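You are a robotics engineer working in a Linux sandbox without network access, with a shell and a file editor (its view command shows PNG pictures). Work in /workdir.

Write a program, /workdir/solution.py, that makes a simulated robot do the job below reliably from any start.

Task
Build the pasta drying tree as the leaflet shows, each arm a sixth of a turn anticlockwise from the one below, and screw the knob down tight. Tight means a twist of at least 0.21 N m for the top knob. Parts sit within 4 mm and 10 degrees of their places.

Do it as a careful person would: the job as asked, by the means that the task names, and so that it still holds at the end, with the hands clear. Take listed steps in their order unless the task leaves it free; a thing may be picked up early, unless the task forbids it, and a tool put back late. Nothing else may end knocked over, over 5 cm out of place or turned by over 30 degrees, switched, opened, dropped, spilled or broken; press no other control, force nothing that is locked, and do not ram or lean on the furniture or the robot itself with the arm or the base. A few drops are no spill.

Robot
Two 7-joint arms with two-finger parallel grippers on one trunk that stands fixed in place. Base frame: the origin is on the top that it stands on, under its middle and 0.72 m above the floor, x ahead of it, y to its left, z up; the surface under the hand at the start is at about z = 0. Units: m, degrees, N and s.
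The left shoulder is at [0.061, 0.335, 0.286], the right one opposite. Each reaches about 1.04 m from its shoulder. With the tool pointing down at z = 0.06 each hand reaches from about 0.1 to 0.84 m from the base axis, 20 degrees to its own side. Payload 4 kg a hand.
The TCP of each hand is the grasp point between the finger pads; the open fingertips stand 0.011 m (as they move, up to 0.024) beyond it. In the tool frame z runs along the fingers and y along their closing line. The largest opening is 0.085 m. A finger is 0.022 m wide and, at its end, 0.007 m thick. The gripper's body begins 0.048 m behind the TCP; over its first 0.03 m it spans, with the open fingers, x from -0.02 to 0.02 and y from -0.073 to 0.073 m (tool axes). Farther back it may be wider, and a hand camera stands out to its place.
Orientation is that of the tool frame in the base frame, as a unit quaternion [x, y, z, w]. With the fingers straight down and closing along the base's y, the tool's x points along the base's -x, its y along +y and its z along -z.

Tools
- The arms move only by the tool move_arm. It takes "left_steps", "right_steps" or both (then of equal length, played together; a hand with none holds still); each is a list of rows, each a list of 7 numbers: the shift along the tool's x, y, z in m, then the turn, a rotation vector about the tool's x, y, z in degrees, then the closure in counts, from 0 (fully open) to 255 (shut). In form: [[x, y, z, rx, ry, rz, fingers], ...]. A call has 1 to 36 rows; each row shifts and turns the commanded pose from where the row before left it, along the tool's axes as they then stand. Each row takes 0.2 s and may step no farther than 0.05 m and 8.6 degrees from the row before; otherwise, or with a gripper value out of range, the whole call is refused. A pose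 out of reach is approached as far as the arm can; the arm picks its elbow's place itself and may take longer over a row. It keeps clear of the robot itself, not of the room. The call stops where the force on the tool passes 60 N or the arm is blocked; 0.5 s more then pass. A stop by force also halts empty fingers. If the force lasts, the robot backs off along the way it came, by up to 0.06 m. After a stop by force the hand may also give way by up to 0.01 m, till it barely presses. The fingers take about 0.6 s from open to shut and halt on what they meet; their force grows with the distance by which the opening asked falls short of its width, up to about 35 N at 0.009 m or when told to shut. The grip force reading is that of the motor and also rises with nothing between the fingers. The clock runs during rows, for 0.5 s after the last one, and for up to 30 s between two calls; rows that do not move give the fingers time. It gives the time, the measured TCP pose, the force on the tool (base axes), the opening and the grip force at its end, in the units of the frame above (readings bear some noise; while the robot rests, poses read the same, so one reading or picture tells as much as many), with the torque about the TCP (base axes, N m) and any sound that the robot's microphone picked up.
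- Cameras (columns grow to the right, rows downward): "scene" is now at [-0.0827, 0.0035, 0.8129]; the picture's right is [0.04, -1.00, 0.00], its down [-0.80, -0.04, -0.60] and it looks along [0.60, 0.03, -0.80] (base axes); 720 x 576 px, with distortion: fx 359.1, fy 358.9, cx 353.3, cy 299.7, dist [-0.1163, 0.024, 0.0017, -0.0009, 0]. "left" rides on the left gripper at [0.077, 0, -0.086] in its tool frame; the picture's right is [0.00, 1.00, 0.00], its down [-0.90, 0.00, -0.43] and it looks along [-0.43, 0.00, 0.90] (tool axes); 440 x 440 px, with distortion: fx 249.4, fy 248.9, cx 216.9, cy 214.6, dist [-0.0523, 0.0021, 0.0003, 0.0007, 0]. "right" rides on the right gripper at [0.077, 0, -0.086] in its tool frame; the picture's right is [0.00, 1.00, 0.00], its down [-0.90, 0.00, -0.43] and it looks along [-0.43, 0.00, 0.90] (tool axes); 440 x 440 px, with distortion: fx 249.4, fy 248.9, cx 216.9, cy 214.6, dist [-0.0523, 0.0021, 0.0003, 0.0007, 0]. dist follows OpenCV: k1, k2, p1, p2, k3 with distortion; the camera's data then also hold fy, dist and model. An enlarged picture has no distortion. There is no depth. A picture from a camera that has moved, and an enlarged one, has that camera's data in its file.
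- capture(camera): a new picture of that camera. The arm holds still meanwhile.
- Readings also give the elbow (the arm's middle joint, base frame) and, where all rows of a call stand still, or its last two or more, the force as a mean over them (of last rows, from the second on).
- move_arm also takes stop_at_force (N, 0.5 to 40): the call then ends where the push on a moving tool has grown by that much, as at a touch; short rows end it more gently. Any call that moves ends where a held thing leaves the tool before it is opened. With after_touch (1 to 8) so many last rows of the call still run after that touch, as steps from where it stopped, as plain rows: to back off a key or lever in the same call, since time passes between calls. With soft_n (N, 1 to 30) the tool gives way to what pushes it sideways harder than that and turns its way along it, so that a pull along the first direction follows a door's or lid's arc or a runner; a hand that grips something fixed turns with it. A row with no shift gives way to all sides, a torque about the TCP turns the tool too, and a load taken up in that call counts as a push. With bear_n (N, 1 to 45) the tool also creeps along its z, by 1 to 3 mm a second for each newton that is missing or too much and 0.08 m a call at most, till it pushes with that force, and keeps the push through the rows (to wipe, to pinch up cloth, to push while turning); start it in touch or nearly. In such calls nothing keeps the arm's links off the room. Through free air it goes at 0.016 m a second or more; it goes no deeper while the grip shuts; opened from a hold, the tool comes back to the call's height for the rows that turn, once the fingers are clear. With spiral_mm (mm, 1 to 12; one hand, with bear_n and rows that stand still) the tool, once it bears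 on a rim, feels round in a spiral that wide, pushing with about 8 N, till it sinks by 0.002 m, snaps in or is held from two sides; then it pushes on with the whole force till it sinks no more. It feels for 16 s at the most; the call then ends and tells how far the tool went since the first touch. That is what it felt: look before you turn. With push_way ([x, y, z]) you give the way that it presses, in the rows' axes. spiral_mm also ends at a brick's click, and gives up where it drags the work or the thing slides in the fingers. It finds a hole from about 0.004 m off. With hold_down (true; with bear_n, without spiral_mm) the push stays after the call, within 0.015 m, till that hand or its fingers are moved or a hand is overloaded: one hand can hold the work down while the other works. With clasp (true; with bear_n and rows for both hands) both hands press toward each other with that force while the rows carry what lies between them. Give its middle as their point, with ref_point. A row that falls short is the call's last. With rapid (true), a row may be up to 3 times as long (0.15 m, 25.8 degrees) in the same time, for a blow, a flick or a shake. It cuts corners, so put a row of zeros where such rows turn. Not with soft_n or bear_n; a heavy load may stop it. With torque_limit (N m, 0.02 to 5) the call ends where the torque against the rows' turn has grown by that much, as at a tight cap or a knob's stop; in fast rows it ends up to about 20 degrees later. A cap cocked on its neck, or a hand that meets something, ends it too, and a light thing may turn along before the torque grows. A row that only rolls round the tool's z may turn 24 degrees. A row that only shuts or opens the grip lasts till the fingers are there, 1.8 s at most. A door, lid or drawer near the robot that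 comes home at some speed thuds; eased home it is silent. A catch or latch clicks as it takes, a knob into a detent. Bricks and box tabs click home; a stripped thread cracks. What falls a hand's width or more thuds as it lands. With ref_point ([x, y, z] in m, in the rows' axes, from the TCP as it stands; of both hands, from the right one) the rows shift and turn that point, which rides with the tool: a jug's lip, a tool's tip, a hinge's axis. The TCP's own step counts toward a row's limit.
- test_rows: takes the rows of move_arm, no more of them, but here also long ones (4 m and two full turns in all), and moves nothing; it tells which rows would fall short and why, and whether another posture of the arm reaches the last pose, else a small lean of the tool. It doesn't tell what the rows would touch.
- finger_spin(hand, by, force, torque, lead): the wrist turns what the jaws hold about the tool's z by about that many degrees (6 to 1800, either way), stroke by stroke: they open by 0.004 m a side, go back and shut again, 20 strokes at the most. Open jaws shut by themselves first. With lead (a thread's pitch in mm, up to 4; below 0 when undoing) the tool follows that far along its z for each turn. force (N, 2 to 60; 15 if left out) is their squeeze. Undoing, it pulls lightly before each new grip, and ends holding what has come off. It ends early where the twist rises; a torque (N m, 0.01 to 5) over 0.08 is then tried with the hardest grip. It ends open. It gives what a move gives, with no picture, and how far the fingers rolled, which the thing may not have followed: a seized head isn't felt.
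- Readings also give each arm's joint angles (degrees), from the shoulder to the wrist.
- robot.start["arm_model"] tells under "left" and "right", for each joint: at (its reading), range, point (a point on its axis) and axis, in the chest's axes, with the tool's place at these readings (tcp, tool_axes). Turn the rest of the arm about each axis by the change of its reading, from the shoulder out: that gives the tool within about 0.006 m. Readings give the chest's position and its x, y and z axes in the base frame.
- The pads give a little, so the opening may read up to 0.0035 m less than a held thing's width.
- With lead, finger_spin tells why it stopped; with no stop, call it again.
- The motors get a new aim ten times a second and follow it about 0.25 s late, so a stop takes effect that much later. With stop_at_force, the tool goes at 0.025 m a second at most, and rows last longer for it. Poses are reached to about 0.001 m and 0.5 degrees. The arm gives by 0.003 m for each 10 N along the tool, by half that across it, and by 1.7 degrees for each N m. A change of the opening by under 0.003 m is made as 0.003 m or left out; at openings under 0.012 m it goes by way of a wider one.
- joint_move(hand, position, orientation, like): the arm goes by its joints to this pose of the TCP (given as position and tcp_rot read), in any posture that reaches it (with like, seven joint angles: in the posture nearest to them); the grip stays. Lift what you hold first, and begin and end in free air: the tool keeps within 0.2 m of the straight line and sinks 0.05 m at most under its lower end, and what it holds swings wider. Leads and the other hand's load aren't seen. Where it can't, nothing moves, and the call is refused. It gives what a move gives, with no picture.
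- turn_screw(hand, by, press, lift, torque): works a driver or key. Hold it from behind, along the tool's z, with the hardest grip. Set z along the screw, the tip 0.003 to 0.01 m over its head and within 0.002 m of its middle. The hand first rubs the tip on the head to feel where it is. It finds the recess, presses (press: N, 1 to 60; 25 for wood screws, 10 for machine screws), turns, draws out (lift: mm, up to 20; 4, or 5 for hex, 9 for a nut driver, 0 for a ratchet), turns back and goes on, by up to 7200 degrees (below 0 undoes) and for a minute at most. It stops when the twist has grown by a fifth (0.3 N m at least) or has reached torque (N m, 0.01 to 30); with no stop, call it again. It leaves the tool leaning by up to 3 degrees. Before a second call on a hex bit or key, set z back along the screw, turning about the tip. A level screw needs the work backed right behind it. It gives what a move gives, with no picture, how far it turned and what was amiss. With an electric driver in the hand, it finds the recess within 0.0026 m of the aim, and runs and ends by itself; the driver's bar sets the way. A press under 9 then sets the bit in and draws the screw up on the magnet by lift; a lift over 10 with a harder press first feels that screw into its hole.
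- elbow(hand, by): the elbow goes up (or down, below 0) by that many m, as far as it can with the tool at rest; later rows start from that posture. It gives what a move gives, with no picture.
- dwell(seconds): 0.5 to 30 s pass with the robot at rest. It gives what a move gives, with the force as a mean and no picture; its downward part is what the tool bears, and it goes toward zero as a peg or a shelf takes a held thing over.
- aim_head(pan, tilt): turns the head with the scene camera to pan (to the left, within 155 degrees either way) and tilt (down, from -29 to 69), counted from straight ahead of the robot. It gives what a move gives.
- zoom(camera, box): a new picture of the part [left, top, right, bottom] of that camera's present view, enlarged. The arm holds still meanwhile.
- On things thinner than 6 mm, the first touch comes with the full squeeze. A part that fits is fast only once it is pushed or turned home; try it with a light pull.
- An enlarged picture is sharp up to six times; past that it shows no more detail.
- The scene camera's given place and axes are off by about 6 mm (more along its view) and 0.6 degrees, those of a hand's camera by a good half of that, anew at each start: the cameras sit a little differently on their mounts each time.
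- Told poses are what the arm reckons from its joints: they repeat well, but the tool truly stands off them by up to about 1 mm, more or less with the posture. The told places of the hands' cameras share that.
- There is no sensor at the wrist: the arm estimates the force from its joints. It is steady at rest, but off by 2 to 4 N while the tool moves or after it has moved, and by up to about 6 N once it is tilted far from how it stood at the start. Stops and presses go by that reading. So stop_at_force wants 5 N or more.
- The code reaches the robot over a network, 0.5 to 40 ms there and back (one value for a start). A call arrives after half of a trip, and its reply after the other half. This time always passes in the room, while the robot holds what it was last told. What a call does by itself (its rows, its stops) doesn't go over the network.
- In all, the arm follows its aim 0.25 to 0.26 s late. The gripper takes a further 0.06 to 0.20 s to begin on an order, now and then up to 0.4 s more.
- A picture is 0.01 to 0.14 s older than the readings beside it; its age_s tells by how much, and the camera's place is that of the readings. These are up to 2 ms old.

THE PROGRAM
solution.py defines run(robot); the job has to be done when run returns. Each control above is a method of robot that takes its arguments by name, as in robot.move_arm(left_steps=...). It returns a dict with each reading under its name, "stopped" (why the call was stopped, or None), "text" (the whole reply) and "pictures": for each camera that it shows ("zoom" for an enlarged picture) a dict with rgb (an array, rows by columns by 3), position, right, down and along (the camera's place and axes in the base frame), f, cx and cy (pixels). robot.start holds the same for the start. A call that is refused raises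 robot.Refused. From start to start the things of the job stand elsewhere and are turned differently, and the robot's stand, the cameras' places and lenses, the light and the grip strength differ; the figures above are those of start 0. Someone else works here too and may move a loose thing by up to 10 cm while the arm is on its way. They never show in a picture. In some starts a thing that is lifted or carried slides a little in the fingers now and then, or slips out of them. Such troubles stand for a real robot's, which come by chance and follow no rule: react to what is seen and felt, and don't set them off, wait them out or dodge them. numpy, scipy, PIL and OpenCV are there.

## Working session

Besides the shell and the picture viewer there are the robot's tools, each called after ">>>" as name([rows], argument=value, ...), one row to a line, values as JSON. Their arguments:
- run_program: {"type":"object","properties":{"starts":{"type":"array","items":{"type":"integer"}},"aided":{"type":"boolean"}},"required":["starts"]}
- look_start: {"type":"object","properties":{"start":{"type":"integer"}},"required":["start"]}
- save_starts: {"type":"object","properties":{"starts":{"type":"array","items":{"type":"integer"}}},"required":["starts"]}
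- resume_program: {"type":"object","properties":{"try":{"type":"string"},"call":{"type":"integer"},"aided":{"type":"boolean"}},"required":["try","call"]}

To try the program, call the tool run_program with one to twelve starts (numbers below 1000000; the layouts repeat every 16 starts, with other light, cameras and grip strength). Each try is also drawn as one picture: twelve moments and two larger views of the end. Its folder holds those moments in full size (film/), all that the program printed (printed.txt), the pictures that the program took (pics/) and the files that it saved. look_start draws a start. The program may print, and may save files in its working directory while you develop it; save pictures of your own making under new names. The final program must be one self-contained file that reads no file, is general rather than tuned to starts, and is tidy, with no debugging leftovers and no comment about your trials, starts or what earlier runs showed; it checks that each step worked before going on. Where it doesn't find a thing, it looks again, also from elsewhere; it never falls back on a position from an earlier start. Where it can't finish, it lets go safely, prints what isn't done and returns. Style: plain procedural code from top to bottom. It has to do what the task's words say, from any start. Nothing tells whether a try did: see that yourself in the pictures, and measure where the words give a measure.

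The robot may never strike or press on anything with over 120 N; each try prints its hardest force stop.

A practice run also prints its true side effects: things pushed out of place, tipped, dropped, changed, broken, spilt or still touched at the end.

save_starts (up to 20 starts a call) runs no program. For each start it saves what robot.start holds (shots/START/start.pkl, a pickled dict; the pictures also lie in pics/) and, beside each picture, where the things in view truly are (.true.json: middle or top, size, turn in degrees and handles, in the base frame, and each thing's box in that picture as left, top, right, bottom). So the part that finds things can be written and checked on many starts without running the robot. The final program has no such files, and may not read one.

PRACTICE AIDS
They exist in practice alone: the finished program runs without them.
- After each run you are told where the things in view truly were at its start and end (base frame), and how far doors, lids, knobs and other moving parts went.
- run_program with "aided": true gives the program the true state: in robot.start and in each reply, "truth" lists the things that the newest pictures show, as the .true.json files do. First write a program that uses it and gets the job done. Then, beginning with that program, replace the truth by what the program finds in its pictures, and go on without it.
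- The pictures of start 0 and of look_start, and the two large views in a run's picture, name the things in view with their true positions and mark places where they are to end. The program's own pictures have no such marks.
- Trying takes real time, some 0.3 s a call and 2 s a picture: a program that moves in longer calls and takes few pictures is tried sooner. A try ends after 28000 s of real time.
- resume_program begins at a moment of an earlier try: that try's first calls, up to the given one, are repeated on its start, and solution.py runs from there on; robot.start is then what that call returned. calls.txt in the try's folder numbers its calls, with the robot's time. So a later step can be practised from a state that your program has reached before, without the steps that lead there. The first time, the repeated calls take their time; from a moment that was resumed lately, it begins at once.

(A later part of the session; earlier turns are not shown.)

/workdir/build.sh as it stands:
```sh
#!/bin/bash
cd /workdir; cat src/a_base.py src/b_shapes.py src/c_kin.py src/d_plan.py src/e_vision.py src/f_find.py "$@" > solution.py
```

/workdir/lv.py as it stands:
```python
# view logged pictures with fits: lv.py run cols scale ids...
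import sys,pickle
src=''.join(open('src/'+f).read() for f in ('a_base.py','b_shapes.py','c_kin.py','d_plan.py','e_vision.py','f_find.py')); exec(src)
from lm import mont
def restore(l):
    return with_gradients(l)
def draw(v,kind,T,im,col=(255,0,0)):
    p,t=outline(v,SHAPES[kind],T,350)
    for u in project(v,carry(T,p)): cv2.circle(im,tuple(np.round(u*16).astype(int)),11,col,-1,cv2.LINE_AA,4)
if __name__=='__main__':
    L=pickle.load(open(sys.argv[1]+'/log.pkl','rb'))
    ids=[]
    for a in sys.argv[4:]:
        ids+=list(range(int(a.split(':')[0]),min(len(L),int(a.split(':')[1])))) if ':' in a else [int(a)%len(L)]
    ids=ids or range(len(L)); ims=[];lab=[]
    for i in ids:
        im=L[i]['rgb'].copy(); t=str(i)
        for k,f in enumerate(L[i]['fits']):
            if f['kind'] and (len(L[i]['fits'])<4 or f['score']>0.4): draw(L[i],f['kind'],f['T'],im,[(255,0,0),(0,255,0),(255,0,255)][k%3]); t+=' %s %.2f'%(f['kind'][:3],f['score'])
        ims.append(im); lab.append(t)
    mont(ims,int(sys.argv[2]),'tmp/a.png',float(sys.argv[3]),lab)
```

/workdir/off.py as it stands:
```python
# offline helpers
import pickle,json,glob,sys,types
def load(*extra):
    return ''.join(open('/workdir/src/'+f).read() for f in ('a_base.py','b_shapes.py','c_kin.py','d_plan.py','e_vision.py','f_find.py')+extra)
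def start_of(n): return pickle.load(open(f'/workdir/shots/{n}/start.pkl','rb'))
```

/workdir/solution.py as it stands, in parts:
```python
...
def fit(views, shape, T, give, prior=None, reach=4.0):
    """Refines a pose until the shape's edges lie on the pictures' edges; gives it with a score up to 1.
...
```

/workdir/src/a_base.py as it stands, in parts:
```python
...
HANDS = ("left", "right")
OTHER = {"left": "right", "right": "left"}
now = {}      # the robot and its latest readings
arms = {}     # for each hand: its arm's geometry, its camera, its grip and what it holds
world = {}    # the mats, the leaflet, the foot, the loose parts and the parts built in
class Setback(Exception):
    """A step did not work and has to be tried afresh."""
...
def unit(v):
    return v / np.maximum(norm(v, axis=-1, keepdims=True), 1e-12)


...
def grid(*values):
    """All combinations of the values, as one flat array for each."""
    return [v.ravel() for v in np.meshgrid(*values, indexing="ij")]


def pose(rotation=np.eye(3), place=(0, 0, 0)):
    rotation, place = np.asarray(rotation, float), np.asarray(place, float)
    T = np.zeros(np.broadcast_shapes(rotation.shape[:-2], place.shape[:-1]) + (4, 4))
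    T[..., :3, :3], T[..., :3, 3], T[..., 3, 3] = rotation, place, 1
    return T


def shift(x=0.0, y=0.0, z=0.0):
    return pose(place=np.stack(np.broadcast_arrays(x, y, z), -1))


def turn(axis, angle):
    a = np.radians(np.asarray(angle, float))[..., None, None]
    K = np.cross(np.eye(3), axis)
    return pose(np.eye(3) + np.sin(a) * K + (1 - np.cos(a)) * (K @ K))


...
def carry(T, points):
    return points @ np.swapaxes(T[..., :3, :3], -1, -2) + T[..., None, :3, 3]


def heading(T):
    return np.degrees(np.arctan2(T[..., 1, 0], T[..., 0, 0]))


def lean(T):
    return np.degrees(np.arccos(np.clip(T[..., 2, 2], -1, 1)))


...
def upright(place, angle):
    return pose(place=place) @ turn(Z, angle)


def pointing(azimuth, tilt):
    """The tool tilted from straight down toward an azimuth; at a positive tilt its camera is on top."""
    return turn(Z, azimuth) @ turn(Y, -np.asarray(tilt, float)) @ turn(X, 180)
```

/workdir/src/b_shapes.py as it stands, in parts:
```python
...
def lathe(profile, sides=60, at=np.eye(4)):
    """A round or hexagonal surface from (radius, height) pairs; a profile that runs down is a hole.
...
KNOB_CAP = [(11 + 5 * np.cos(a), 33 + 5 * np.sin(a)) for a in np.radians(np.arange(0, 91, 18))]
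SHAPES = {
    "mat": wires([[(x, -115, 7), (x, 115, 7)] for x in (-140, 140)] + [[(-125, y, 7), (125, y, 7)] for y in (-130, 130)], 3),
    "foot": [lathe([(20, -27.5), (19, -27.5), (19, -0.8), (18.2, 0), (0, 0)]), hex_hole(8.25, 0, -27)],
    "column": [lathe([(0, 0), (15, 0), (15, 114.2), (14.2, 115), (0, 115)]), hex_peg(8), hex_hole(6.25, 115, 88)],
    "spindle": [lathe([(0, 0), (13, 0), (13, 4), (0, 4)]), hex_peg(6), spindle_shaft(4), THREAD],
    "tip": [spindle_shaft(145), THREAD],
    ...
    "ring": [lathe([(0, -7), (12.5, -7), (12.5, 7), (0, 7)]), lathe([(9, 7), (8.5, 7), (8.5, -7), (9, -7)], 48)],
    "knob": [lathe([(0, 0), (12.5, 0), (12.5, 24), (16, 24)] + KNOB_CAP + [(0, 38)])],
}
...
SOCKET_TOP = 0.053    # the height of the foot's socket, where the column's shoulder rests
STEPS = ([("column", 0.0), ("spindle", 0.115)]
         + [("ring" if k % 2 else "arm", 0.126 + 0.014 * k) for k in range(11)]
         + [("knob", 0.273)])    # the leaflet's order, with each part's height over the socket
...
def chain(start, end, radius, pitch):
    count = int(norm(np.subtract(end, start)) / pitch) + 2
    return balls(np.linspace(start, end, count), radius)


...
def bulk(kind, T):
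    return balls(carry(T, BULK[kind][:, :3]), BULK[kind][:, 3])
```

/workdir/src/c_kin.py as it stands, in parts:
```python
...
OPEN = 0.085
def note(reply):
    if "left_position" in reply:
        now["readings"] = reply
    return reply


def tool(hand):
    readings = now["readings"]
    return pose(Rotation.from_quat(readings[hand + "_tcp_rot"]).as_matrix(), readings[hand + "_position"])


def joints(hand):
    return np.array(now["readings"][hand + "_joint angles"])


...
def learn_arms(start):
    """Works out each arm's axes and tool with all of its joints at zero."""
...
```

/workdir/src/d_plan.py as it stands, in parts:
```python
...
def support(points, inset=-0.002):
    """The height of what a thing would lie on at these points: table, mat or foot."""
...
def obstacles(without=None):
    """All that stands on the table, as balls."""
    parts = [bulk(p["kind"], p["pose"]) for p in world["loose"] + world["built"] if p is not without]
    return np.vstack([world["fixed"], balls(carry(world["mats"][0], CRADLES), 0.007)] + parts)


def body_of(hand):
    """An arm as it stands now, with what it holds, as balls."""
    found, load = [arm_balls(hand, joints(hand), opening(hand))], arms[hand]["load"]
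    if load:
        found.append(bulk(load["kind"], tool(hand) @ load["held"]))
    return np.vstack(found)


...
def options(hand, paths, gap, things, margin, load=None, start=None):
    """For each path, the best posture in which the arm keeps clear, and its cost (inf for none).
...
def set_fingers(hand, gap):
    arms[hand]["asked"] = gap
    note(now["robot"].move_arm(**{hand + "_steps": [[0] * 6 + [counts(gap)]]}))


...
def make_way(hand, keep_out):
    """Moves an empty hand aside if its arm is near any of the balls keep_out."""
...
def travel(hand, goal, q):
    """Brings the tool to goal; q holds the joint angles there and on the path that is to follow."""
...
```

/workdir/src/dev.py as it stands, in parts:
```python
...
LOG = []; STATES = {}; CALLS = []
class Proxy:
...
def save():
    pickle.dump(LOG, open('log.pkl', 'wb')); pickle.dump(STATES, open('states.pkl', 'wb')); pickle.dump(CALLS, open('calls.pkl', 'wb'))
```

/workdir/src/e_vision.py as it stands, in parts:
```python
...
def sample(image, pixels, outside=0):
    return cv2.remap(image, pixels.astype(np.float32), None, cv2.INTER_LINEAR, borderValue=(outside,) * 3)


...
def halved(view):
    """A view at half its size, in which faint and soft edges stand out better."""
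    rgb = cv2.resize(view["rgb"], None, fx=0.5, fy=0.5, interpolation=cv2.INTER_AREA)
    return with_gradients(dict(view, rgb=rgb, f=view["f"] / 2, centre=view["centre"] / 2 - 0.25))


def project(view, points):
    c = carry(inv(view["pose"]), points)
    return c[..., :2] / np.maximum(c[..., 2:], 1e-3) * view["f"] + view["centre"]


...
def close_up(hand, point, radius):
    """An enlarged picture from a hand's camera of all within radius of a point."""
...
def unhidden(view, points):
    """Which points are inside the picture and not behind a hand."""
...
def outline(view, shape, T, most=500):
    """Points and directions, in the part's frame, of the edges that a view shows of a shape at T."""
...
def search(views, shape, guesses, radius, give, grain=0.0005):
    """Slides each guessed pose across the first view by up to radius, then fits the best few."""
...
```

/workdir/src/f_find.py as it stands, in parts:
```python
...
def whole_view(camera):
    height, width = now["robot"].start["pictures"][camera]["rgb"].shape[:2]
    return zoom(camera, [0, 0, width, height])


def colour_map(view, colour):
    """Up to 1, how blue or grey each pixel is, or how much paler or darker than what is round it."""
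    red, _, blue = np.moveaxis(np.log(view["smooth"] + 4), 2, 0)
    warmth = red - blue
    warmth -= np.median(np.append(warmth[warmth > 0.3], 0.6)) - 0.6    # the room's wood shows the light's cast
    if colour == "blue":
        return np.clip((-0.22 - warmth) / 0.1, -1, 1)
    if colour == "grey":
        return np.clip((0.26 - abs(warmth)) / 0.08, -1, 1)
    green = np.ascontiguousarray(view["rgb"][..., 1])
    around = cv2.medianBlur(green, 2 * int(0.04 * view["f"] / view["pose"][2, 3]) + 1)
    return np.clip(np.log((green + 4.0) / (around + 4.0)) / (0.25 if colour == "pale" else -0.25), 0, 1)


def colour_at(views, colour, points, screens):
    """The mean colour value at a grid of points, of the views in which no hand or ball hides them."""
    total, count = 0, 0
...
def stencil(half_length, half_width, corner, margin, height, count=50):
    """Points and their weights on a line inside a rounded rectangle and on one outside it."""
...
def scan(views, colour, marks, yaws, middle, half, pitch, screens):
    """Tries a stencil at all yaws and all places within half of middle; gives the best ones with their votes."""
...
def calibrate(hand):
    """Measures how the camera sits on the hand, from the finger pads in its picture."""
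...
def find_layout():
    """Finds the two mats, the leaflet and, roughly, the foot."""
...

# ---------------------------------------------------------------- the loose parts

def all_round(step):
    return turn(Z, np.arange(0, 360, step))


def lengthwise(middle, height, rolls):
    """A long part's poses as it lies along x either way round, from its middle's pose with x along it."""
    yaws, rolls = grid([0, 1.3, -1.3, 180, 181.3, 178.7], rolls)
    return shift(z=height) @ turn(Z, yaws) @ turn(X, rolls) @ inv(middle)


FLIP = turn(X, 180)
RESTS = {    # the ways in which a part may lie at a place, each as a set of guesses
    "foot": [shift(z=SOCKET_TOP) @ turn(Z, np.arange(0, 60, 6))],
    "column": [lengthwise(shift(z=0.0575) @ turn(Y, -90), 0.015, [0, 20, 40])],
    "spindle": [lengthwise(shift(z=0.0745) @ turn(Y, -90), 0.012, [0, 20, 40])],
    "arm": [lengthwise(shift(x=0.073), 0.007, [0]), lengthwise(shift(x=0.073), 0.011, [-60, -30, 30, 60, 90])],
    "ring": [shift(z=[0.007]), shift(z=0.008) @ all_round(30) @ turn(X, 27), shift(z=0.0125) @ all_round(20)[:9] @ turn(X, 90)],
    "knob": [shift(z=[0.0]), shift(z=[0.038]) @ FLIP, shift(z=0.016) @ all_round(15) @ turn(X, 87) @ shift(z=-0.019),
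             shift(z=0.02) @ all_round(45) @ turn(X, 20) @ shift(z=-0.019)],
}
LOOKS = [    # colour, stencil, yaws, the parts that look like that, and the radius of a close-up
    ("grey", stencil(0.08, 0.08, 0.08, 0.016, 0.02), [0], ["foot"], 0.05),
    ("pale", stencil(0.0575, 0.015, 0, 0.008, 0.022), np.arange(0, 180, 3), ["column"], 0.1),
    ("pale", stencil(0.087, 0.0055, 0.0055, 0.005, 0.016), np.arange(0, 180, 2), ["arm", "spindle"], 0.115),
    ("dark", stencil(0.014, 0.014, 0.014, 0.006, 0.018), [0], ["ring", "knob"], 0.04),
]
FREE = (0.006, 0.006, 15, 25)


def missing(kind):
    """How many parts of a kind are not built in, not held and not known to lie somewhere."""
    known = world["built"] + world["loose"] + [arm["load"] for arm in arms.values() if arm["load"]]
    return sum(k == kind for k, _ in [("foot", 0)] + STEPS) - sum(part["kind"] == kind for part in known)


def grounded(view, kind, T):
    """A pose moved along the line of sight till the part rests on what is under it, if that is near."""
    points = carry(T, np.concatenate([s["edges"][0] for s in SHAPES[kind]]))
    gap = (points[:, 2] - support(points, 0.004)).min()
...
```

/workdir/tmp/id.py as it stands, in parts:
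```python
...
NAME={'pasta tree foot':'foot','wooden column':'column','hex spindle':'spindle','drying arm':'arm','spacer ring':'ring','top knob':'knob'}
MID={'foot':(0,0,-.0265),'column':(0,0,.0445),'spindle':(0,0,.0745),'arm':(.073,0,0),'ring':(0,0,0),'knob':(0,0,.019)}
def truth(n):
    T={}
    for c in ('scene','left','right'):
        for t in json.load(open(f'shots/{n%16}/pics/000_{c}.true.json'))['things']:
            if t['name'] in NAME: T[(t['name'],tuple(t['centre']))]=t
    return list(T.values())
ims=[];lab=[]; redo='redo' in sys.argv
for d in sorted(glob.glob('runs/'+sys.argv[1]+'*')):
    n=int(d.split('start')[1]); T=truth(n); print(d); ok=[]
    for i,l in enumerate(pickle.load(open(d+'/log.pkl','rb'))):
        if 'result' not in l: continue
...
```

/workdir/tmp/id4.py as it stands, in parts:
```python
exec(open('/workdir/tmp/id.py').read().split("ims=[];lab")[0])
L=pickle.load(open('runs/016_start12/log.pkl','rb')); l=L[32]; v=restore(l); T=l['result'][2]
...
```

```bash
cd /workdir && python3 - <<'E'
def sub(f,a,b,n=1):
    s=open(f).read(); assert a in s,(f,a); open(f,'w').write(s.replace(a,b,n))
sub('src/b_shapes.py','''    "knob": [lathe([(0, 0), (12.5, 0), (12.5, 24), (16, 24)] + KNOB_CAP + [(0, 38)])],''',
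'''    "knob": [lathe([(0, 0), (12.5, 0), (12.5, 24), (16, 24)] + KNOB_CAP + [(0, 38)]),
             lathe([(0, 20), (7.7, 20), (7.7, 0), (9, 0)], 48)],''')
sub('src/f_find.py','''    around = cv2.medianBlur(green, 2 * int(0.04 * view["f"] / view["pose"][2, 3]) + 1)
    return np.clip(np.log((green + 4.0) / (around + 4.0)) / (0.25 if colour == "pale" else -0.25), 0, 1)
''','''    around = cv2.medianBlur(green, 2 * int(0.04 * view["f"] / view["pose"][2, 3]) + 1)
    paler = np.log((green + 4.0) / (around + 4.0)) / 0.25
    if colour == "pale":
        return np.clip(paler, 0, 1) * np.clip((warmth + 0.35) / 0.15, 0, 1)
    return np.clip(-paler, 0, 1) * np.clip((warmth - 0.05) / 0.2, 0, 1)
''')
s=open('src/f_find.py').read()
s=s[:s.index('# ---------------------------------------------------------------- the loose parts')]
s+='''# ---------------------------------------------------------------- the loose parts

def all_round(step):
    return turn(Z, np.arange(0, 360, step))


def lengthwise(middle, height, rolls):
    """A long part's poses as it lies along x either way round, from its middle's pose with x along it."""
    slides, yaws, rolls = grid([0, -0.028, 0.028], [0, 180], rolls)
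    return shift(slides, 0, height) @ turn(Z, yaws) @ turn(X, rolls) @ inv(middle)


FLIP = turn(X, 180)
MIDDLES = {"foot": np.eye(4), "column": shift(z=0.0575) @ turn(Y, -90), "spindle": shift(z=0.0745) @ turn(Y, -90),
           "arm": shift(x=0.073), "ring": np.eye(4), "knob": shift(z=0.019)}
RESTS = {    # the ways in which a part may lie at a place, each as a set of guesses
    "foot": [shift(z=SOCKET_TOP) @ turn(Z, np.arange(0, 60, 6))],
    "column": [lengthwise(MIDDLES["column"], 0.015, [0, 20, 40])],
    "spindle": [lengthwise(MIDDLES["spindle"], 0.013, [0, 20, 40])],
    "arm": [lengthwise(MIDDLES["arm"], 0.007, [0]), lengthwise(MIDDLES["arm"], 0.011, [-60, -30, 30, 60, 90])],
    "ring": [shift(z=[0.007]), shift(z=0.008) @ all_round(30) @ turn(X, 27), shift(z=0.0125) @ all_round(20)[:9] @ turn(X, 90)],
    "knob": [shift(z=[0.0]), shift(z=[0.038]) @ FLIP, shift(z=0.015) @ all_round(15) @ turn(X, 82) @ inv(MIDDLES["knob"]),
             shift(z=0.02) @ all_round(45) @ turn(X, 20) @ inv(MIDDLES["knob"])],
}
LOOKS = [    # colour, stencil, yaws, least vote, the parts that look like that, and the radius of a close-up
    ("grey", stencil(0.08, 0.08, 0.08, 0.016, 0.02), [0], 1.0, ["foot"], 0.05),
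    ("pale", stencil(0.0575, 0.015, 0, 0.008, 0.022), np.arange(0, 180, 3), 0.55, ["column"], 0.1),
    ("pale", stencil(0.087, 0.0055, 0.0055, 0.005, 0.016), np.arange(0, 180, 2), 0.35, ["arm", "spindle"], 0.125),
    ("dark", stencil(0.014, 0.014, 0.014, 0.006, 0.018), [0], 0.3, ["ring", "knob"], 0.045),
]
FREE = (0.006, 0.006, 15, 25)


def missing(kind):
    """How many parts of a kind are not built in, not held and not known to lie somewhere."""
    known = world["built"] + world["loose"] + [arm["load"] for arm in arms.values() if arm["load"]]
    return sum(k == kind for k, _ in [("foot", 0)] + STEPS) - sum(part["kind"] == kind for part in known)


def on_table(points):
    off = points - world["middle"]
    return (abs(off[..., 0] + 0.19) < 0.41) & (abs(off[..., 1]) < 0.62)


def grounded(view, kind, T):
    """A pose moved along the line of sight till the part rests on what is under it, if that is near."""
    surface = np.concatenate([s["edges"][0] for s in SHAPES[kind]])
    middle = (T @ MIDDLES[kind])[:3, 3]
    pitches = np.arange(-3, 3.1, 0.5) if kind == "arm" else [0]
    poses = pose(place=middle) @ turn(unit(np.cross(Z, T[:3, 0])), pitches) @ pose(place=-middle) @ T
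    points = carry(poses, surface)
    gaps = (points[..., 2] - support(points, 0.004)).min(1)
    sight = middle - view["pose"][:3, 3]
    return pose(place=sight * gaps.max() / abs(sight[2])) @ poses[gaps.argmax()] if abs(gaps.max()) < 0.012 else T


def identify(view, mark, kinds):
    """Which of these parts lies at a mark, and how: score, kind and pose."""
    base, small = shift(z=support(mark[None, :3, 3])[0]) @ mark, halved(view)
    found = []
    for kind in kinds:
        for guesses in RESTS[kind]:
            T, score = search([small], SHAPES[kind], base @ guesses, 0.022, FREE, grain=0.001)
            found.append(((score - 0.35) * np.sqrt(len(outline(view, SHAPES[kind], T)[0])), score, kind, T))
    _, score, kind, T = max(found, key=lambda f: f[0])
    return score, kind, fit([view], SHAPES[kind], T, FREE, reach=2.0)[0]


def is_known(points, reach):
    """Whether most of these points are within reach of what is known to stand on the table."""
    known = obstacles(without=next(iter(world["built"]), None))
    return (cdist(points, known[:, :3]) < known[:, 3] + reach).any(1).mean() > 0.5


def note_part(view, kind, T):
    if kind == "foot":
        world["built"].append(dict(kind=kind, pose=upright([*T[:2, 3], SOCKET_TOP], heading(T))))
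        return
    T = grounded(view, kind, T)
    if not is_known(bulk(kind, T)[:, :3], 0):
        world["loose"].append(dict(kind=kind, pose=T))


def look_over(hand):
    """Measures the mats that a hand's camera sees, and notes the parts there that are not known yet."""
    view = whole_view(hand)
    for i, mat in enumerate(world["mats"]):
        if len(outline(view, SHAPES["mat"], mat)[0]) > 200:
            T, score = search([view], SHAPES["mat"], mat @ turn(Z, [0, -2, 2, -4, 4]), 0.025, (0.02, 0.0003, 0.02, 3))
            if score > 0.5:
                world["mats"][i] = upright(T[:3, 3] * [1, 1, 0], heading(T))
    for colour, marks, yaws, least, kinds, radius in LOOKS:
        screens = np.vstack([world["fixed"]] + [body_of(h) for h in HANDS]
                            + [bulk(p["kind"], p["pose"]) for p in world["built"][1:]])
        blanks = 0
        wanted = any(missing(kind) > 0 for kind in kinds)
        for vote, mark in scan([view], colour, marks, yaws, tool(hand)[:2, 3], 0.4, 0.0025, screens) if wanted else ():
            points = carry(mark, marks[marks[:, 3] > 0, :3])
            if vote < least or blanks > 3 or all(missing(kind) <= 0 for kind in kinds):
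                break
            if not on_table(points).all() or not unhidden(view, points).all() or (kinds != ["foot"] and is_known(points, 0.006)):
                continue
            near = close_up(hand, mark[:3, 3] + 0.02 * Z, radius)
            score, kind, T = identify(near, mark, kinds)
            LOG[-1].update(mark=mark, vote=vote, kinds=kinds, result=(score, kind, T), mats=list(world["mats"]), built=list(world["built"]))
            if score > 0.5:
                note_part(near, kind, T)
            else:
                blanks += 1
    return view


def hover(spot, height=0.33):
    """Brings an empty hand's camera to look down on a spot; tells which hand."""
    azimuth, tilt, rise = grid(np.arange(0, 360, 30), [0, -20, 20], [0, 0.12])
    paths = (pose(place=spot) @ pointing(azimuth, tilt) @ shift(-0.03, 0, -height - rise))[:, None]
    plans = []
    for hand in HANDS:
        if not arms[hand]["load"]:
            q, cost = options(hand, paths, OPEN, obstacles(), 0.04, start=joints(hand))
            cost += abs(tilt) / 15 + 15 * rise
            plans.append((cost.min(), hand, paths[cost.argmin(), 0], q[cost.argmin()]))
    cost, hand, goal, q = min(plans, key=lambda p: p[0])
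    if not np.isfinite(cost):
        raise Setback("no hand gets over the place")
    set_fingers(hand, OPEN)
    travel(hand, goal, q)
    make_way(OTHER[hand], chain(spot, spot + 0.25 * Z, 0.15, 0.1))
    return hand


def survey(places):
    """Looks down on these places, then on the rest of the table, till every part is accounted for."""
    x, y = grid(np.arange(-0.52, 0.17, 0.04), np.arange(-0.58, 0.59, 0.04))
    unseen = world["middle"] + np.column_stack([x, y, 0 * x])
    unseen = unseen[cdist(unseen, world["fixed"][:, :3] * [1, 1, 0]).min(1) > 0.07]
    unseen = unseen[np.argsort(cdist(unseen, places).min(1))]
    places = list(places)
    while len(unseen) and any(missing(kind) > 0 for kind in RESTS):
        spot = places.pop(0) * [1, 1, 0] if places else unseen[0]
        unseen = unseen[norm(unseen - spot, axis=1) > 0.07]
        try:
            view = look_over(hover(spot))
        except Setback:
            continue
        seen = np.all([unhidden(view, unseen + 0.05 * way) for way in (X, Y, -X, -Y)], 0)
        unseen = unseen[~seen | (norm(unseen - spot, axis=1) > 0.25)]


'''
open('src/f_find.py','w').write(s)
E
cat > src/e8.py <<'E'
def report():
    print('   missing',{k:missing(k) for k in RESTS if missing(k)}, 'cpu',round(time.process_time()), 'time', now['readings']['time'],'calls',now['calls'])
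def run(robot):
  try:
    now['robot']=Proxy(robot); note(robot.start); learn_arms(robot.start); world.update(loose=[],built=[])
    for h in HANDS: calibrate(h)
    find_layout()
    survey([m[:3,3] for m in world['mats']]+[world['middle']])
    report()
    pickle.dump((world,arms,now['readings']|{'pictures':None}),open('world.pkl','wb'))
  finally: save()
E
sed -i 's/if k!=.foot.: P=grounded(v,k,P)/if k!="foot": P=grounded(v,k,P)/; s/sc>=.45/sc>=.5/; s/sc<.45/sc<.5/' tmp/id.py; time python3 tmp/id.py 016 redo | cut -c1-260
```

```text
runs/016_start1
   0 14 arm vote 0.71 score 0.51 arm [-25.9  58.3   2.3] lean 56 true 0 [('a', np.float64(0.27)), ('a', np.float64(0.37)), ('s', np.float64(0.42))]
   1 20 knob vote 0.82 score 0.74 foot [-4.1  7.5 42.9] lean 25 true 0 [('r', np.float64(0.18)), ('r', np.float64(0.25)), ('r', np.float64(0.25)), ('k', np.float64(0.26)), ('k', np.float64(0.19)), ('k', np.float64(0.26)), ('k', np.float64(0.32))]
   2 23 knob vote 0.71 score 0.52 arm [-61.7  41.1  15.4] lean 24 true 0 [('r', np.float64(0.2)), ('r', np.float64(0.28)), ('r', np.float64(0.28)), ('k', np.float64(0.23)), ('k', np.float64(0.26)), ('k', np.float64(0.36)), ('k', np.float64(0.38))]
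   3 29 ring vote 0.79 score 0.71 arm [170.2 103.6   0.2] lean 97 true 2 [('r', np.float64(0.22)), ('r', np.float64(0.2)), ('r', np.float64(0.68)), ('k', np.float64(0.22)), ('k', np.float64(0.1)), ('k', np.float64(0.31)), ('k', np.float64(0.26))]
   4 33 ring vote 0.69 score 0.56 foot [  1.4 -74.4 -15.4] lean 102 true 0 [('r', np.float64(0.12)), ('r', np.float64(0.13)), ('r', np.float64(0.17)), ('k', np.float64(0.07)), ('k', np.float64(0.06)), ('k', np.float64(0.15)), ('k', np.float64(0.09))]
    f2.00/0.57/2.0/0 c0.96/0.71/0.8/0 s0.97/0.74/2.0/1 a0.80/0.76/0.7/0 a0.69/0.77/2.5/1 -s0.64/0.49 -a0.64/0.44 -a0.61/0.49 -a0.60/0.23 -r0.73/0.47 -k0.73/0.46 a0.92/0.79/0.6/0 a0.90/0.81/0.6/0 a0.90/0.80/0.3/1 a0.84/0.77/0.3/0 -k0.77/0.41 -k0.75/0.45 -r0.70/
runs/016_start12
   5 12 spindle vote 0.97 score 0.59 spindle [-2.9 -1.6 -1.4] lean 94 true 90 [('a', np.float64(0.37)), ('a', np.float64(0.44)), ('s', np.float64(0.62))]
   6 13 arm vote 0.64 score 0.45 ring [-27.4   6.4  -4.1] lean 93 true 0 [('a', np.float64(0.18)), ('a', np.float64(0.36)), ('s', np.float64(0.39))]
   7 14 arm vote 0.59 score 0.57 ring [ 34.5 185.6  -3.8] lean 49 true 0 [('a', np.float64(0.26)), ('a', np.float64(0.41)), ('s', np.float64(0.38))]
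   8 15 arm vote 0.56 score 0.62 ring [221.9 144.4  -4.4] lean 14 true 0 [('a', np.float64(0.3)), ('a', 0.0), ('s', np.float64(0.38))]
   9 16 arm vote 0.56 score 0.59 ring [ 59.9 185.   -3.9] lean 48 true 0 [('a', np.float64(0.26)), ('a', np.float64(0.32)), ('s', np.float64(0.35))]
   10 20 knob vote 0.76 score 0.43 knob [-0.3  1.5  0.8] lean 79 true 82 [('r', np.float64(0.13)), ('r', np.float64(0.21)), ('r', np.float64(0.19)), ('k', np.float64(0.22)), ('k', np.float64(0.17)), ('k', np.float64(0.18)), ('k', np.float64(0.25))]
   11 34 ring vote 0.62 score 0.51 foot [-72.5  47.8 -14.4] lean 91 true 0 [('r', np.float64(0.13)), ('r', np.float64(0.19)), ('r', np.float64(0.43)), ('k', np.float64(0.13)), ('k', np.float64(0.17)), ('k', np.float64(0.21)), ('k', np.float64(0.19))]
   12 35 ring vote 0.61 score 0.67 foot [ 295.1 -101.4  -13.3] lean 103 true 0 [('r', np.float64(0.19)), ('r', np.float64(0.15)), ('r', np.float64(0.28)), ('k', np.float64(0.16)), ('k', np.float64(0.16)), ('k', np.float64(0.28)), ('k', np.float64(0.17))]
    f2.00/0.63/0.5/0 c0.99/0.70/0.6/0 r0.85/0.86/0.1/0 r0.82/0.83/0.4/0 -r0.79/0.26 r0.68/0.78/1.0/0 -k0.68/0.46 -r0.64/0.47 a0.94/0.80/1.1/1 a0.93/0.75/0.5/1 a0.93/0.79/0.9/1 a0.92/0.79/0.6/0 a0.88/0.79/0.8/1 a0.87/0.80/0.6/1 -r0.68/0.36 k0.65/0.57/1.2/0 -r0.
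runs/016_start13
   13 18 spindle vote 0.72 score 0.54 spindle [38.6  0.6  4.9] lean 85 true 90 [('a', np.float64(0.29)), ('a', np.float64(0.29)), ('s', np.float64(0.44))]
   14 19 spindle vote 0.68 score 0.64 spindle [ 10.2  -4.  -30.3] lean 104 true 90 [('a', np.float64(0.35)), ('a', np.float64(0.26)), ('s', np.float64(0.46))]
   15 20 arm vote 0.66 score 0.63 ring [-75.5 214.8  -0.6] lean 52 true 31 [('a', np.float64(0.32)), ('a', np.float64(0.44)), ('s', np.float64(0.44))]
   16 24 ring vote 0.73 score 0.59 ring [221.7 -19.1   1.1] lean 96 true 31 [('r', np.float64(0.18)), ('r', np.float64(0.19)), ('r', np.float64(0.71)), ('k', np.float64(0.2)), ('k', np.float64(0.16)), ('k', np.float64(0.32)), ('k', np.float64(0.22))]
   17 25 ring vote 0.69 score 0.71 ring [469.  -46.8   0.4] lean 82 true 39 [('r', np.float64(0.17)), ('r', np.float64(0.2)), ('r', np.float64(0.7)), ('k', np.float64(0.25)), ('k', np.float64(0.15)), ('k', np.float64(0.29)), ('k', np.float64(0.26))]
   18 28 ring vote 0.67 score 0.67 ring [419.9  73.9   0.4] lean 99 true 39 [('r', np.float64(0.16)), ('r', np.float64(0.16)), ('r', np.float64(0.64)), ('k', np.float64(0.14)), ('k', np.float64(0.14)), ('k', np.float64(0.3)), ('k', np.float64(0.22))]
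   19 30 ring vote 0.65 score 0.68 ring [  8.2 -64.9  -0. ] lean 85 true 39 [('r', np.float64(0.06)), ('r', np.float64(0.15)), ('r', np.float64(0.68)), ('k', np.float64(0.11)), ('k', np.float64(0.11)), ('k', np.float64(0.28)), ('k', np.float64(0.12))]
   20 34 column vote 0.65 score 0.51 arm [15.1 -8.8  0.4] lean 95 true 0 [('c', np.float64(0.38))]
   21 39 arm vote 0.92 score 0.80 arm [-0.2  0.1  1.1] lean 9 true 0 [('a', np.float64(0.8)), ('a', np.float64(0.8)), ('s', np.float64(0.43))]
   22 40 arm vote 0.91 score 0.84 arm [1.6 0.1 3.9] lean 42 true 0 [('a', np.float64(0.51)), ('a', np.float64(0.59)), ('s', np.float64(0.46))]
   23 41 arm vote 0.90 score 0.73 arm [ 0.1 -0.5  0.8] lean 20 true 1 [('a', np.float64(0.76)), ('a', np.float64(0.56)), ('s', np.float64(0.24))]
   24 42 arm vote 0.87 score 0.84 arm [ 0.7 -0.5  1.4] lean 13 true 0 [('a', np.float64(0.79)), ('a', np.float64(0.79)), ('s', np.float64(0.56))]
   25 44 ring vote 0.91 score 0.71 arm [  79.  -170.8   -0.1] lean 74 true 1 [('r', np.float64(0.19)), ('r', np.float64(0.26)), ('r', np.float64(0.25)), ('k', np.float64(0.22)), ('k', np.float64(0.18)), ('k', np.float64(0.27)), ('k', np.float64(0.35))]
   26 46 knob vote 0.72 score 0.69 arm [  55.9 -257.9    8. ] lean 48 true 1 [('r', np.float64(0.06)), ('r', np.float64(0.14)), ('r', np.float64(0.15)), ('k', np.float64(0.12)), ('k', np.float64(0.07)), ('k', np.float64(0.32)), ('k', np.float64(0.77))]
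    -f0.71/0.19 -f0.70/0.14 -f0.68/0.16 -f0.67/0.19 -c0.86/0.39 -c0.79/0.28 -c0.73/0.35 -c0.69/0.31 -a0.65/0.44 -a0.63/0.48 r0.75/0.85/0.1/0 -k0.68/0.48 -k0.68/0.46 -r0.65/0.38 -k0.65/0.31 f2.00/0.67/0.5/1 -c0.64/0.45 -c0.63/0.36 -c0.61/0.41 a0.93/0.85/0.3/0 a
runs/016_start6
   27 14 arm vote 0.53 score 0.53 column [-77.6 -23.   48.4] lean 91 true 90 [('a', np.float64(0.25)), ('a', np.float64(0.32)), ('s', np.float64(0.39))]
   28 16 arm vote 0.51 score 0.53 column [-51.5 -24.7  39.5] lean 93 true 90 [('a', np.float64(0.24)), ('a', np.float64(0.35)), ('s', np.float64(0.38))]
   29 17 arm vote 0.51 score 0.54 arm [-0.4 22.6 -0.1] lean 64 true 2 [('a', np.float64(0.31)), ('a', np.float64(0.36)), ('s', np.float64(0.26))]
   30 19 knob vote 0.79 score 0.72 foot [ 3.3  1.5 21.2] lean 30 true 0 [('r', np.float64(0.2)), ('r', np.float64(0.26)), ('r', np.float64(0.31)), ('k', np.float64(0.2)), ('k', np.float64(0.23)), ('k', np.float64(0.26)), ('k', np.float64(0.33))]
   31 20 ring vote 0.76 score 0.65 ring [218.2 -74.8  -1.7] lean 82 true 0 [('r', np.float64(0.22)), ('r', np.float64(0.23)), ('r', np.float64(0.66)), ('k', np.float64(0.3)), ('k', np.float64(0.12)), ('k', np.float64(0.37)), ('k', np.float64(0.26))]
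   32 24 ring vote 0.69 score 0.71 ring [-29.3 -50.6  -2.1] lean 87 true 0 [('r', np.float64(0.19)), ('r', np.float64(0.17)), ('r', np.float64(0.7)), ('k', np.float64(0.23)), ('k', np.float64(0.14)), ('k', np.float64(0.27)), ('k', np.float64(0.22))]
   33 33 ring vote 0.77 score 0.51 foot [27.9  1.1 11.4] lean 87 true 0 [('r', np.float64(0.21)), ('r', np.float64(0.26)), ('r', np.float64(0.45)), ('k', np.float64(0.22)), ('k', np.float64(0.18)), ('k', np.float64(0.18)), ('k', np.float64(0.34))]
   34 34 ring vote 0.75 score 0.70 arm [-15.2  32.2   0.4] lean 99 true 29 [('r', np.float64(0.13)), ('r', np.float64(0.16)), ('r', np.float64(0.2)), ('k', np.float64(0.17)), ('k', np.float64(0.09)), ('k', np.float64(0.23)), ('k', np.float64(0.16))]
   35 35 ring vote 0.73 score 0.55 arm [-19.2  12.4   0.3] lean 97 true 2 [('r', np.float64(0.13)), ('r', np.float64(0.2)), ('r', np.float64(0.52)), ('k', np.float64(0.15)), ('k', np.float64(0.08)), ('k', np.float64(0.35)), ('k', np.float64(0.15))]
   36 37 ring vote 0.70 score 0.71 arm [-46.6  -0.9   6.3] lean 82 true 0 [('r', np.float64(0.15)), ('r', np.float64(0.21)), ('r', np.float64(0.38)), ('k', np.float64(0.26)), ('k', np.float64(0.44)), ('k', np.float64(0.22)), ('k', np.float64(0.27))]
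    f2.00/0.60/2.0/1 c0.97/0.72/1.0/0 s0.97/0.65/3.5/2 s0.95/0.71/3.1/2 -a0.52/0.44 r0.85/0.83/1.4/0 r0.71/0.77/1.3/0 -k0.69/0.33 -r0.69/0.38 -k0.67/0.38 a0.94/0.77/1.6/1 a0.93/0.83/1.0/0 a0.92/0.80/1.1/7 a0.92/0.78/1.0/5 a0.90/0.82/0.8/0 a0.89/0.79/0.4/0 -r0.
real	0m56.671s
user	0m51.253s
sys	0m0.358s
```

```bash
cd /workdir && cat > src/e8.py <<'E'
_missing=missing
def missing(kind): return _missing(kind) if kind=='foot' else 1
_note_part=note_part
def note_part(view,kind,T):
    if _missing(kind)>0 and (LOG[-1]['result'][0]>.62 or kind=='foot'): _note_part(view,kind,T)
def report():
    print('   missing',{k:_missing(k) for k in RESTS if _missing(k)}, 'cpu',round(time.process_time()), 'time', now['readings']['time'],'calls',now['calls'])
def run(robot):
  try:
    now['robot']=Proxy(robot); note(robot.start); learn_arms(robot.start); world.update(loose=[],built=[])
    for h in HANDS: calibrate(h)
    find_layout()
    survey([m[:3,3] for m in world['mats']]+[world['middle']])
    report()
    pickle.dump((world,arms,now['readings']|{'pictures':None}),open('world.pkl','wb'))
  finally: save()
E
./build.sh src/dev.py src/e8.py && python3 -c "import solution"
```

```text
(no output)
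```

>>> run_program(starts=[17,22,28,29], aided=true)

```text
start 17: the program ran to its end; ended at 217 s after 295 calls; force stops 0; side effects: none; picture: runs/017_start17/film.png
truly, at the start (base frame, m): pasta tree foot middle [0.45, 0.075, 0.027], turned 90.0 degrees; wooden column middle [0.48, 0.296, 0.023], turned 90.0 degrees; hex spindle middle [0.474, 0.365, 0.022], turned 90.0 degrees; drying arm middle [0.528, -0.358, 0.013], turned 169.0 degrees; spacer ring middle [0.329, 0.281, 0.012], turned -24.0 degrees; drying arm middle [0.468, -0.29, 0.015], turned -3.0 degrees; spacer ring middle [0.532, 0.249, 0.011], turned 13.0 degrees; drying arm middle [0.504, -0.249, 0.015], turned 177.0 degrees; spacer ring middle [0.345, 0.352, 0.015], turned -19.0 degrees; drying arm middle [0.473, -0.204, 0.015], turned -3.0 degrees; spacer ring middle [0.601, 0.536, 0.007], turned -172.0 degrees; drying arm middle [0.639, -0.135, 0.013], turned 58.0 degrees; spacer ring middle [0.33, 0.472, 0.013], turned 48.0 degrees; drying arm middle [0.482, -0.14, 0.015], turned 11.0 degrees; top knob middle [0.572, 0.471, 0.027], turned -90.0 degrees; arm board middle [0.489, -0.226, 0.004], turned 87.0 degrees
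truly, at the end (base frame, m): pasta tree foot middle [0.45, 0.075, 0.027], turned 90.0 degrees; wooden column middle [0.48, 0.296, 0.023], turned 90.0 degrees; hex spindle middle [0.474, 0.365, 0.022], turned 90.0 degrees; drying arm middle [0.528, -0.358, 0.013], turned 169.0 degrees; spacer ring middle [0.329, 0.281, 0.012], turned -24.0 degrees; drying arm middle [0.468, -0.29, 0.015], turned -3.0 degrees; spacer ring middle [0.532, 0.249, 0.011], turned 13.0 degrees; drying arm middle [0.504, -0.249, 0.015], turned 177.0 degrees; spacer ring middle [0.345, 0.352, 0.015], turned -19.0 degrees; drying arm middle [0.473, -0.204, 0.015], turned -3.0 degrees; spacer ring middle [0.601, 0.536, 0.007], turned -172.0 degrees; drying arm middle [0.639, -0.135, 0.013], turned 58.0 degrees; spacer ring middle [0.33, 0.472, 0.013], turned 48.0 degrees; drying arm middle [0.482, -0.14, 0.015], turned 11.0 degrees; top knob middle [0.572, 0.471, 0.027], turned -90.0 degrees; pasta tree leaflet middle [0.2, 0.004, 0.133], turned 91.0 degrees
   missing {} cpu 146 time 209.6 calls 295

start 22: the program ran to its end; ended at 219 s after 316 calls; force stops 0; side effects: none; picture: runs/017_start22/film.png
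truly, at the start (base frame, m): pasta tree foot middle [0.465, 0.028, 0.027], turned 80.0 degrees; wooden column middle [0.499, 0.19, 0.023], turned 88.0 degrees; hex spindle middle [0.497, 0.259, 0.022], turned 88.0 degrees; drying arm middle [0.57, -0.48, 0.014], turned -174.0 degrees; spacer ring middle [0.328, 0.147, 0.007], turned 95.0 degrees; drying arm middle [0.336, -0.48, 0.013], turned 165.0 degrees; spacer ring middle [0.632, 0.263, 0.015], turned -130.0 degrees; drying arm middle [0.483, -0.381, 0.015], turned -180.0 degrees; spacer ring middle [0.464, 0.399, 0.015], turned -110.0 degrees; drying arm middle [0.449, -0.338, 0.015], turned 0.0 degrees; spacer ring middle [0.589, 0.42, 0.011], turned 148.0 degrees; drying arm middle [0.598, -0.235, 0.013], turned 93.0 degrees; spacer ring middle [0.598, 0.196, 0.015], turned 5.0 degrees; drying arm middle [0.449, -0.252, 0.015], turned 0.0 degrees; top knob middle [0.338, 0.324, 0.015], turned 88.0 degrees; arm board middle [0.466, -0.359, 0.004], turned 90.0 degrees
truly, at the end (base frame, m): pasta tree foot middle [0.465, 0.028, 0.027], turned 80.0 degrees; wooden column middle [0.499, 0.19, 0.023], turned 88.0 degrees; hex spindle middle [0.497, 0.259, 0.022], turned 88.0 degrees; drying arm middle [0.57, -0.48, 0.014], turned -174.0 degrees; spacer ring middle [0.328, 0.147, 0.007], turned 95.0 degrees; drying arm middle [0.336, -0.48, 0.013], turned 165.0 degrees; spacer ring middle [0.632, 0.263, 0.015], turned -130.0 degrees; drying arm middle [0.483, -0.381, 0.015], turned -180.0 degrees; spacer ring middle [0.464, 0.399, 0.015], turned -110.0 degrees; drying arm middle [0.449, -0.338, 0.015], turned 0.0 degrees; spacer ring middle [0.589, 0.42, 0.011], turned 148.0 degrees; drying arm middle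 [0.598, -0.235, 0.013], turned 93.0 degrees; spacer ring middle [0.598, 0.196, 0.015], turned 5.0 degrees; drying arm middle [0.449, -0.252, 0.015], turned 0.0 degrees; top knob middle [0.338, 0.324, 0.015], turned 88.0 degrees
   missing {} cpu 157 time 206.8 calls 316

start 28: the program ran to its end; ended at 215 s after 301 calls; force stops 0; side effects: none; picture: runs/017_start28/film.png
truly, at the start (base frame, m): pasta tree foot middle [0.576, 0.109, 0.027], turned -1.0 degrees; wooden column middle [0.545, 0.349, 0.023], turned 88.0 degrees; hex spindle middle [0.543, 0.418, 0.022], turned 88.0 degrees; drying arm middle [0.562, -0.298, 0.015], turned 180.0 degrees; spacer ring middle [0.681, 0.362, 0.015], turned -168.0 degrees; drying arm middle [0.528, -0.255, 0.015], turned 0.0 degrees; spacer ring middle [0.682, 0.496, 0.015], turned 173.0 degrees; drying arm middle [0.562, -0.212, 0.015], turned 180.0 degrees; spacer ring middle [0.468, 0.569, 0.015], turned 95.0 degrees; drying arm middle [0.529, -0.169, 0.015], turned 0.0 degrees; spacer ring middle [0.618, 0.545, 0.015], turned 180.0 degrees; drying arm middle [0.563, -0.126, 0.015], turned 180.0 degrees; spacer ring middle [0.428, 0.475, 0.015], turned 80.0 degrees; drying arm middle [0.529, -0.083, 0.015], turned 0.0 degrees; top knob middle [0.388, 0.218, 0.015], turned -77.0 degrees; spindle board middle [0.545, 0.443, 0.012], turned 88.0 degrees
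truly, at the end (base frame, m): pasta tree foot middle [0.576, 0.109, 0.027], turned -1.0 degrees; wooden column middle [0.545, 0.349, 0.023], turned 88.0 degrees; hex spindle middle [0.543, 0.418, 0.022], turned 88.0 degrees; drying arm middle [0.562, -0.298, 0.015], turned 180.0 degrees; spacer ring middle [0.681, 0.362, 0.015], turned -168.0 degrees; drying arm middle [0.528, -0.255, 0.015], turned 0.0 degrees; spacer ring middle [0.682, 0.496, 0.015], turned 173.0 degrees; drying arm middle [0.562, -0.212, 0.015], turned 180.0 degrees; spacer ring middle [0.468, 0.569, 0.015], turned 95.0 degrees; drying arm middle [0.529, -0.169, 0.015], turned 0.0 degrees; spacer ring middle [0.618, 0.545, 0.015], turned 180.0 degrees; drying arm middle [0.563, -0.126, 0.015], turned 180.0 degrees; spacer ring middle [0.428, 0.475, 0.015], turned 80.0 degrees; drying arm middle [0.529, -0.083, 0.015], turned 0.0 degrees; top knob middle [0.388, 0.218, 0.015], turned -77.0 degrees; pasta tree leaflet middle [0.184, 0.031, 0.133], turned 97.0 degrees
   missing {} cpu 154 time 210.5 calls 301

start 29: the program ran to its end; ended at 213 s after 305 calls; force stops 0; side effects: none; picture: runs/017_start29/film.png
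truly, at the start (base frame, m): pasta tree foot middle [0.274, 0.267, 0.027], turned -109.0 degrees; wooden column middle [0.247, 0.481, 0.023], turned 95.0 degrees; hex spindle middle [0.236, 0.549, 0.022], turned 95.0 degrees; drying arm middle [0.19, -0.224, 0.007], turned 177.0 degrees; spacer ring middle [0.253, 0.619, 0.015], turned -139.0 degrees; drying arm middle [0.354, -0.131, 0.014], turned -3.0 degrees; spacer ring middle [0.372, 0.687, 0.012], turned -71.0 degrees; drying arm middle [0.265, -0.076, 0.015], turned -178.0 degrees; spacer ring middle [0.377, 0.616, 0.013], turned 162.0 degrees; drying arm middle [0.229, -0.034, 0.015], turned 2.0 degrees; drying arm middle [0.261, 0.01, 0.015], turned -178.0 degrees; spacer ring middle [0.091, 0.63, 0.015], turned 124.0 degrees; drying arm middle [0.226, 0.052, 0.015], turned 2.0 degrees; top knob middle [0.027, 0.707, 0.019], turned -144.0 degrees; spindle board middle [0.235, 0.574, 0.012], turned 95.0 degrees; arm board middle [0.247, -0.055, 0.004], turned 92.0 degrees
truly, at the end (base frame, m): pasta tree foot middle [0.274, 0.267, 0.027], turned -109.0 degrees; wooden column middle [0.247, 0.481, 0.023], turned 95.0 degrees; hex spindle middle [0.236, 0.549, 0.022], turned 95.0 degrees; drying arm middle [0.19, -0.224, 0.007], turned 177.0 degrees; spacer ring middle [0.253, 0.619, 0.015], turned -139.0 degrees; drying arm middle [0.354, -0.131, 0.014], turned -3.0 degrees; spacer ring middle [0.372, 0.687, 0.012], turned -71.0 degrees; drying arm middle [0.265, -0.076, 0.015], turned -178.0 degrees; spacer ring middle [0.377, 0.616, 0.013], turned 162.0 degrees; drying arm middle [0.229, -0.034, 0.015], turned 2.0 degrees; drying arm middle [0.261, 0.01, 0.015], turned -178.0 degrees; spacer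 ring middle [0.091, 0.63, 0.015], turned 124.0 degrees; drying arm middle [0.226, 0.052, 0.015], turned 2.0 degrees; top knob middle [0.027, 0.707, 0.019], turned -144.0 degrees; pasta tree leaflet middle [-0.119, 0.282, 0.133], turned 94.0 degrees
   missing {} cpu 156 time 205.8 calls 305
```

```bash
cd /workdir && cat > tmp/id5.py <<'E'
exec(open('/workdir/tmp/id.py').read().split("ims=[];lab")[0])
def alltruth(d,L):
    T={(t['name'],tuple(t['centre'])):t for t in truth(int(d.split('start')[1]))}
    for c in pickle.load(open(d+'/calls.pkl','rb')):
        tr=c[3].get('truth') if isinstance(c[3],dict) else None
        if tr:
            for t in (tr['things'] if isinstance(tr,dict) else tr):
                if t['name'] in NAME: T[(t['name'],tuple(t['centre']))]=t
    return list(T.values())
def inner(v,k,P):
    p,w,a,b=np.concatenate([s['edges'] for s in SHAPES[k]],1); q=carry(P,p-0.0015*unit(a+b)); q=q[unhidden(v,q)]
    c=np.log(sample(v['smooth'],project(v,q)[None])[0]+4); return c
if __name__=='__main__':
  rows=[]
  for d in sorted(glob.glob('runs/017*')):
    L=pickle.load(open(d+'/log.pkl','rb')); T=alltruth(d,L); wide=None
    for i,l in enumerate(L):
        if 'result' not in l:
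            if l['f']<300: wide=l
            continue
        world.update(mats=l['mats'],built=l['built']); v=restore(l); sc,k,P=l['result']
        G=grounded(v,k,P) if k!='foot' else P
        c=carry(G,np.array([MID[k]]))[0]; t=min(T,key=lambda t:norm(np.subtract(t['centre'],c))); e=norm(c-t['centre'])*1000
        good=NAME[t['name']]==k and e<12
        col=inner(v,k,P)
        if len(col)<5: continue
        m=np.median(col,0); bg=np.median(np.log(v['smooth'].reshape(-1,3)+4),0)
        W=np.log(wide['rgb'].reshape(-1,3)+4.); wood=np.median(W[(W[:,0]-W[:,2])>.3],0)
        full=fit([v],SHAPES[k],P,FREE,reach=1.3)[1]
        pts=carry(P,np.concatenate([s['edges'][0] for s in SHAPES[k]])); gap=(pts[:,2]-support(pts,.004)).min()*1000
        rows.append((k,good,d[-2:],i,l['vote'],sc,full,e,gap,lean(P),t['tilt'],*(m-wood),m[1]-bg[1],np.std(col[:,1])))
  for r in sorted(rows,key=lambda r:(r[0],not r[1],-r[5])):
    if r[1] or r[5]>.5: print('%-4.4s %d %s %3d v%.2f s%.2f f%.2f e%.1f gap%.0f l%.0f/%d | G%.2f RG%.2f GB%.2f bg%.2f sd%.2f'%(*r[:11],r[12],r[11]-r[12],r[12]-r[13],*r[14:]))
  print(len(rows))
E
python3 tmp/id5.py > tmp/o.txt; wc -l tmp/o.txt; awk '{k=$1" "$2; n[k]++; if(n[k]<=11 || ($1=="ring" && $2==1 && n[k]>16)|| ($1=="arm" && $2==1 && n[k]>19)) print}' tmp/o.txt
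```

```text
0 tmp/o.txtTraceback (most recent call last):
  File "/workdir/tmp/id5.py", line 25, in <module>
    col=inner(v,k,P)
  File "/workdir/tmp/id5.py", line 12, in inner
    c=np.log(sample(v['smooth'],project(v,q)[None])[0]+4); return c
             ~~~~~~^^^^^^^^^^^^^^^^^^^^^^^^^^^^^^^^
  File "<string>", line 609, in sample
cv2.error: OpenCV(4.12.0) /io/opencv/modules/imgproc/src/imgwarp.cpp:1703: error: (-215:Assertion failed) !_map1.empty() in function 'remap'
```

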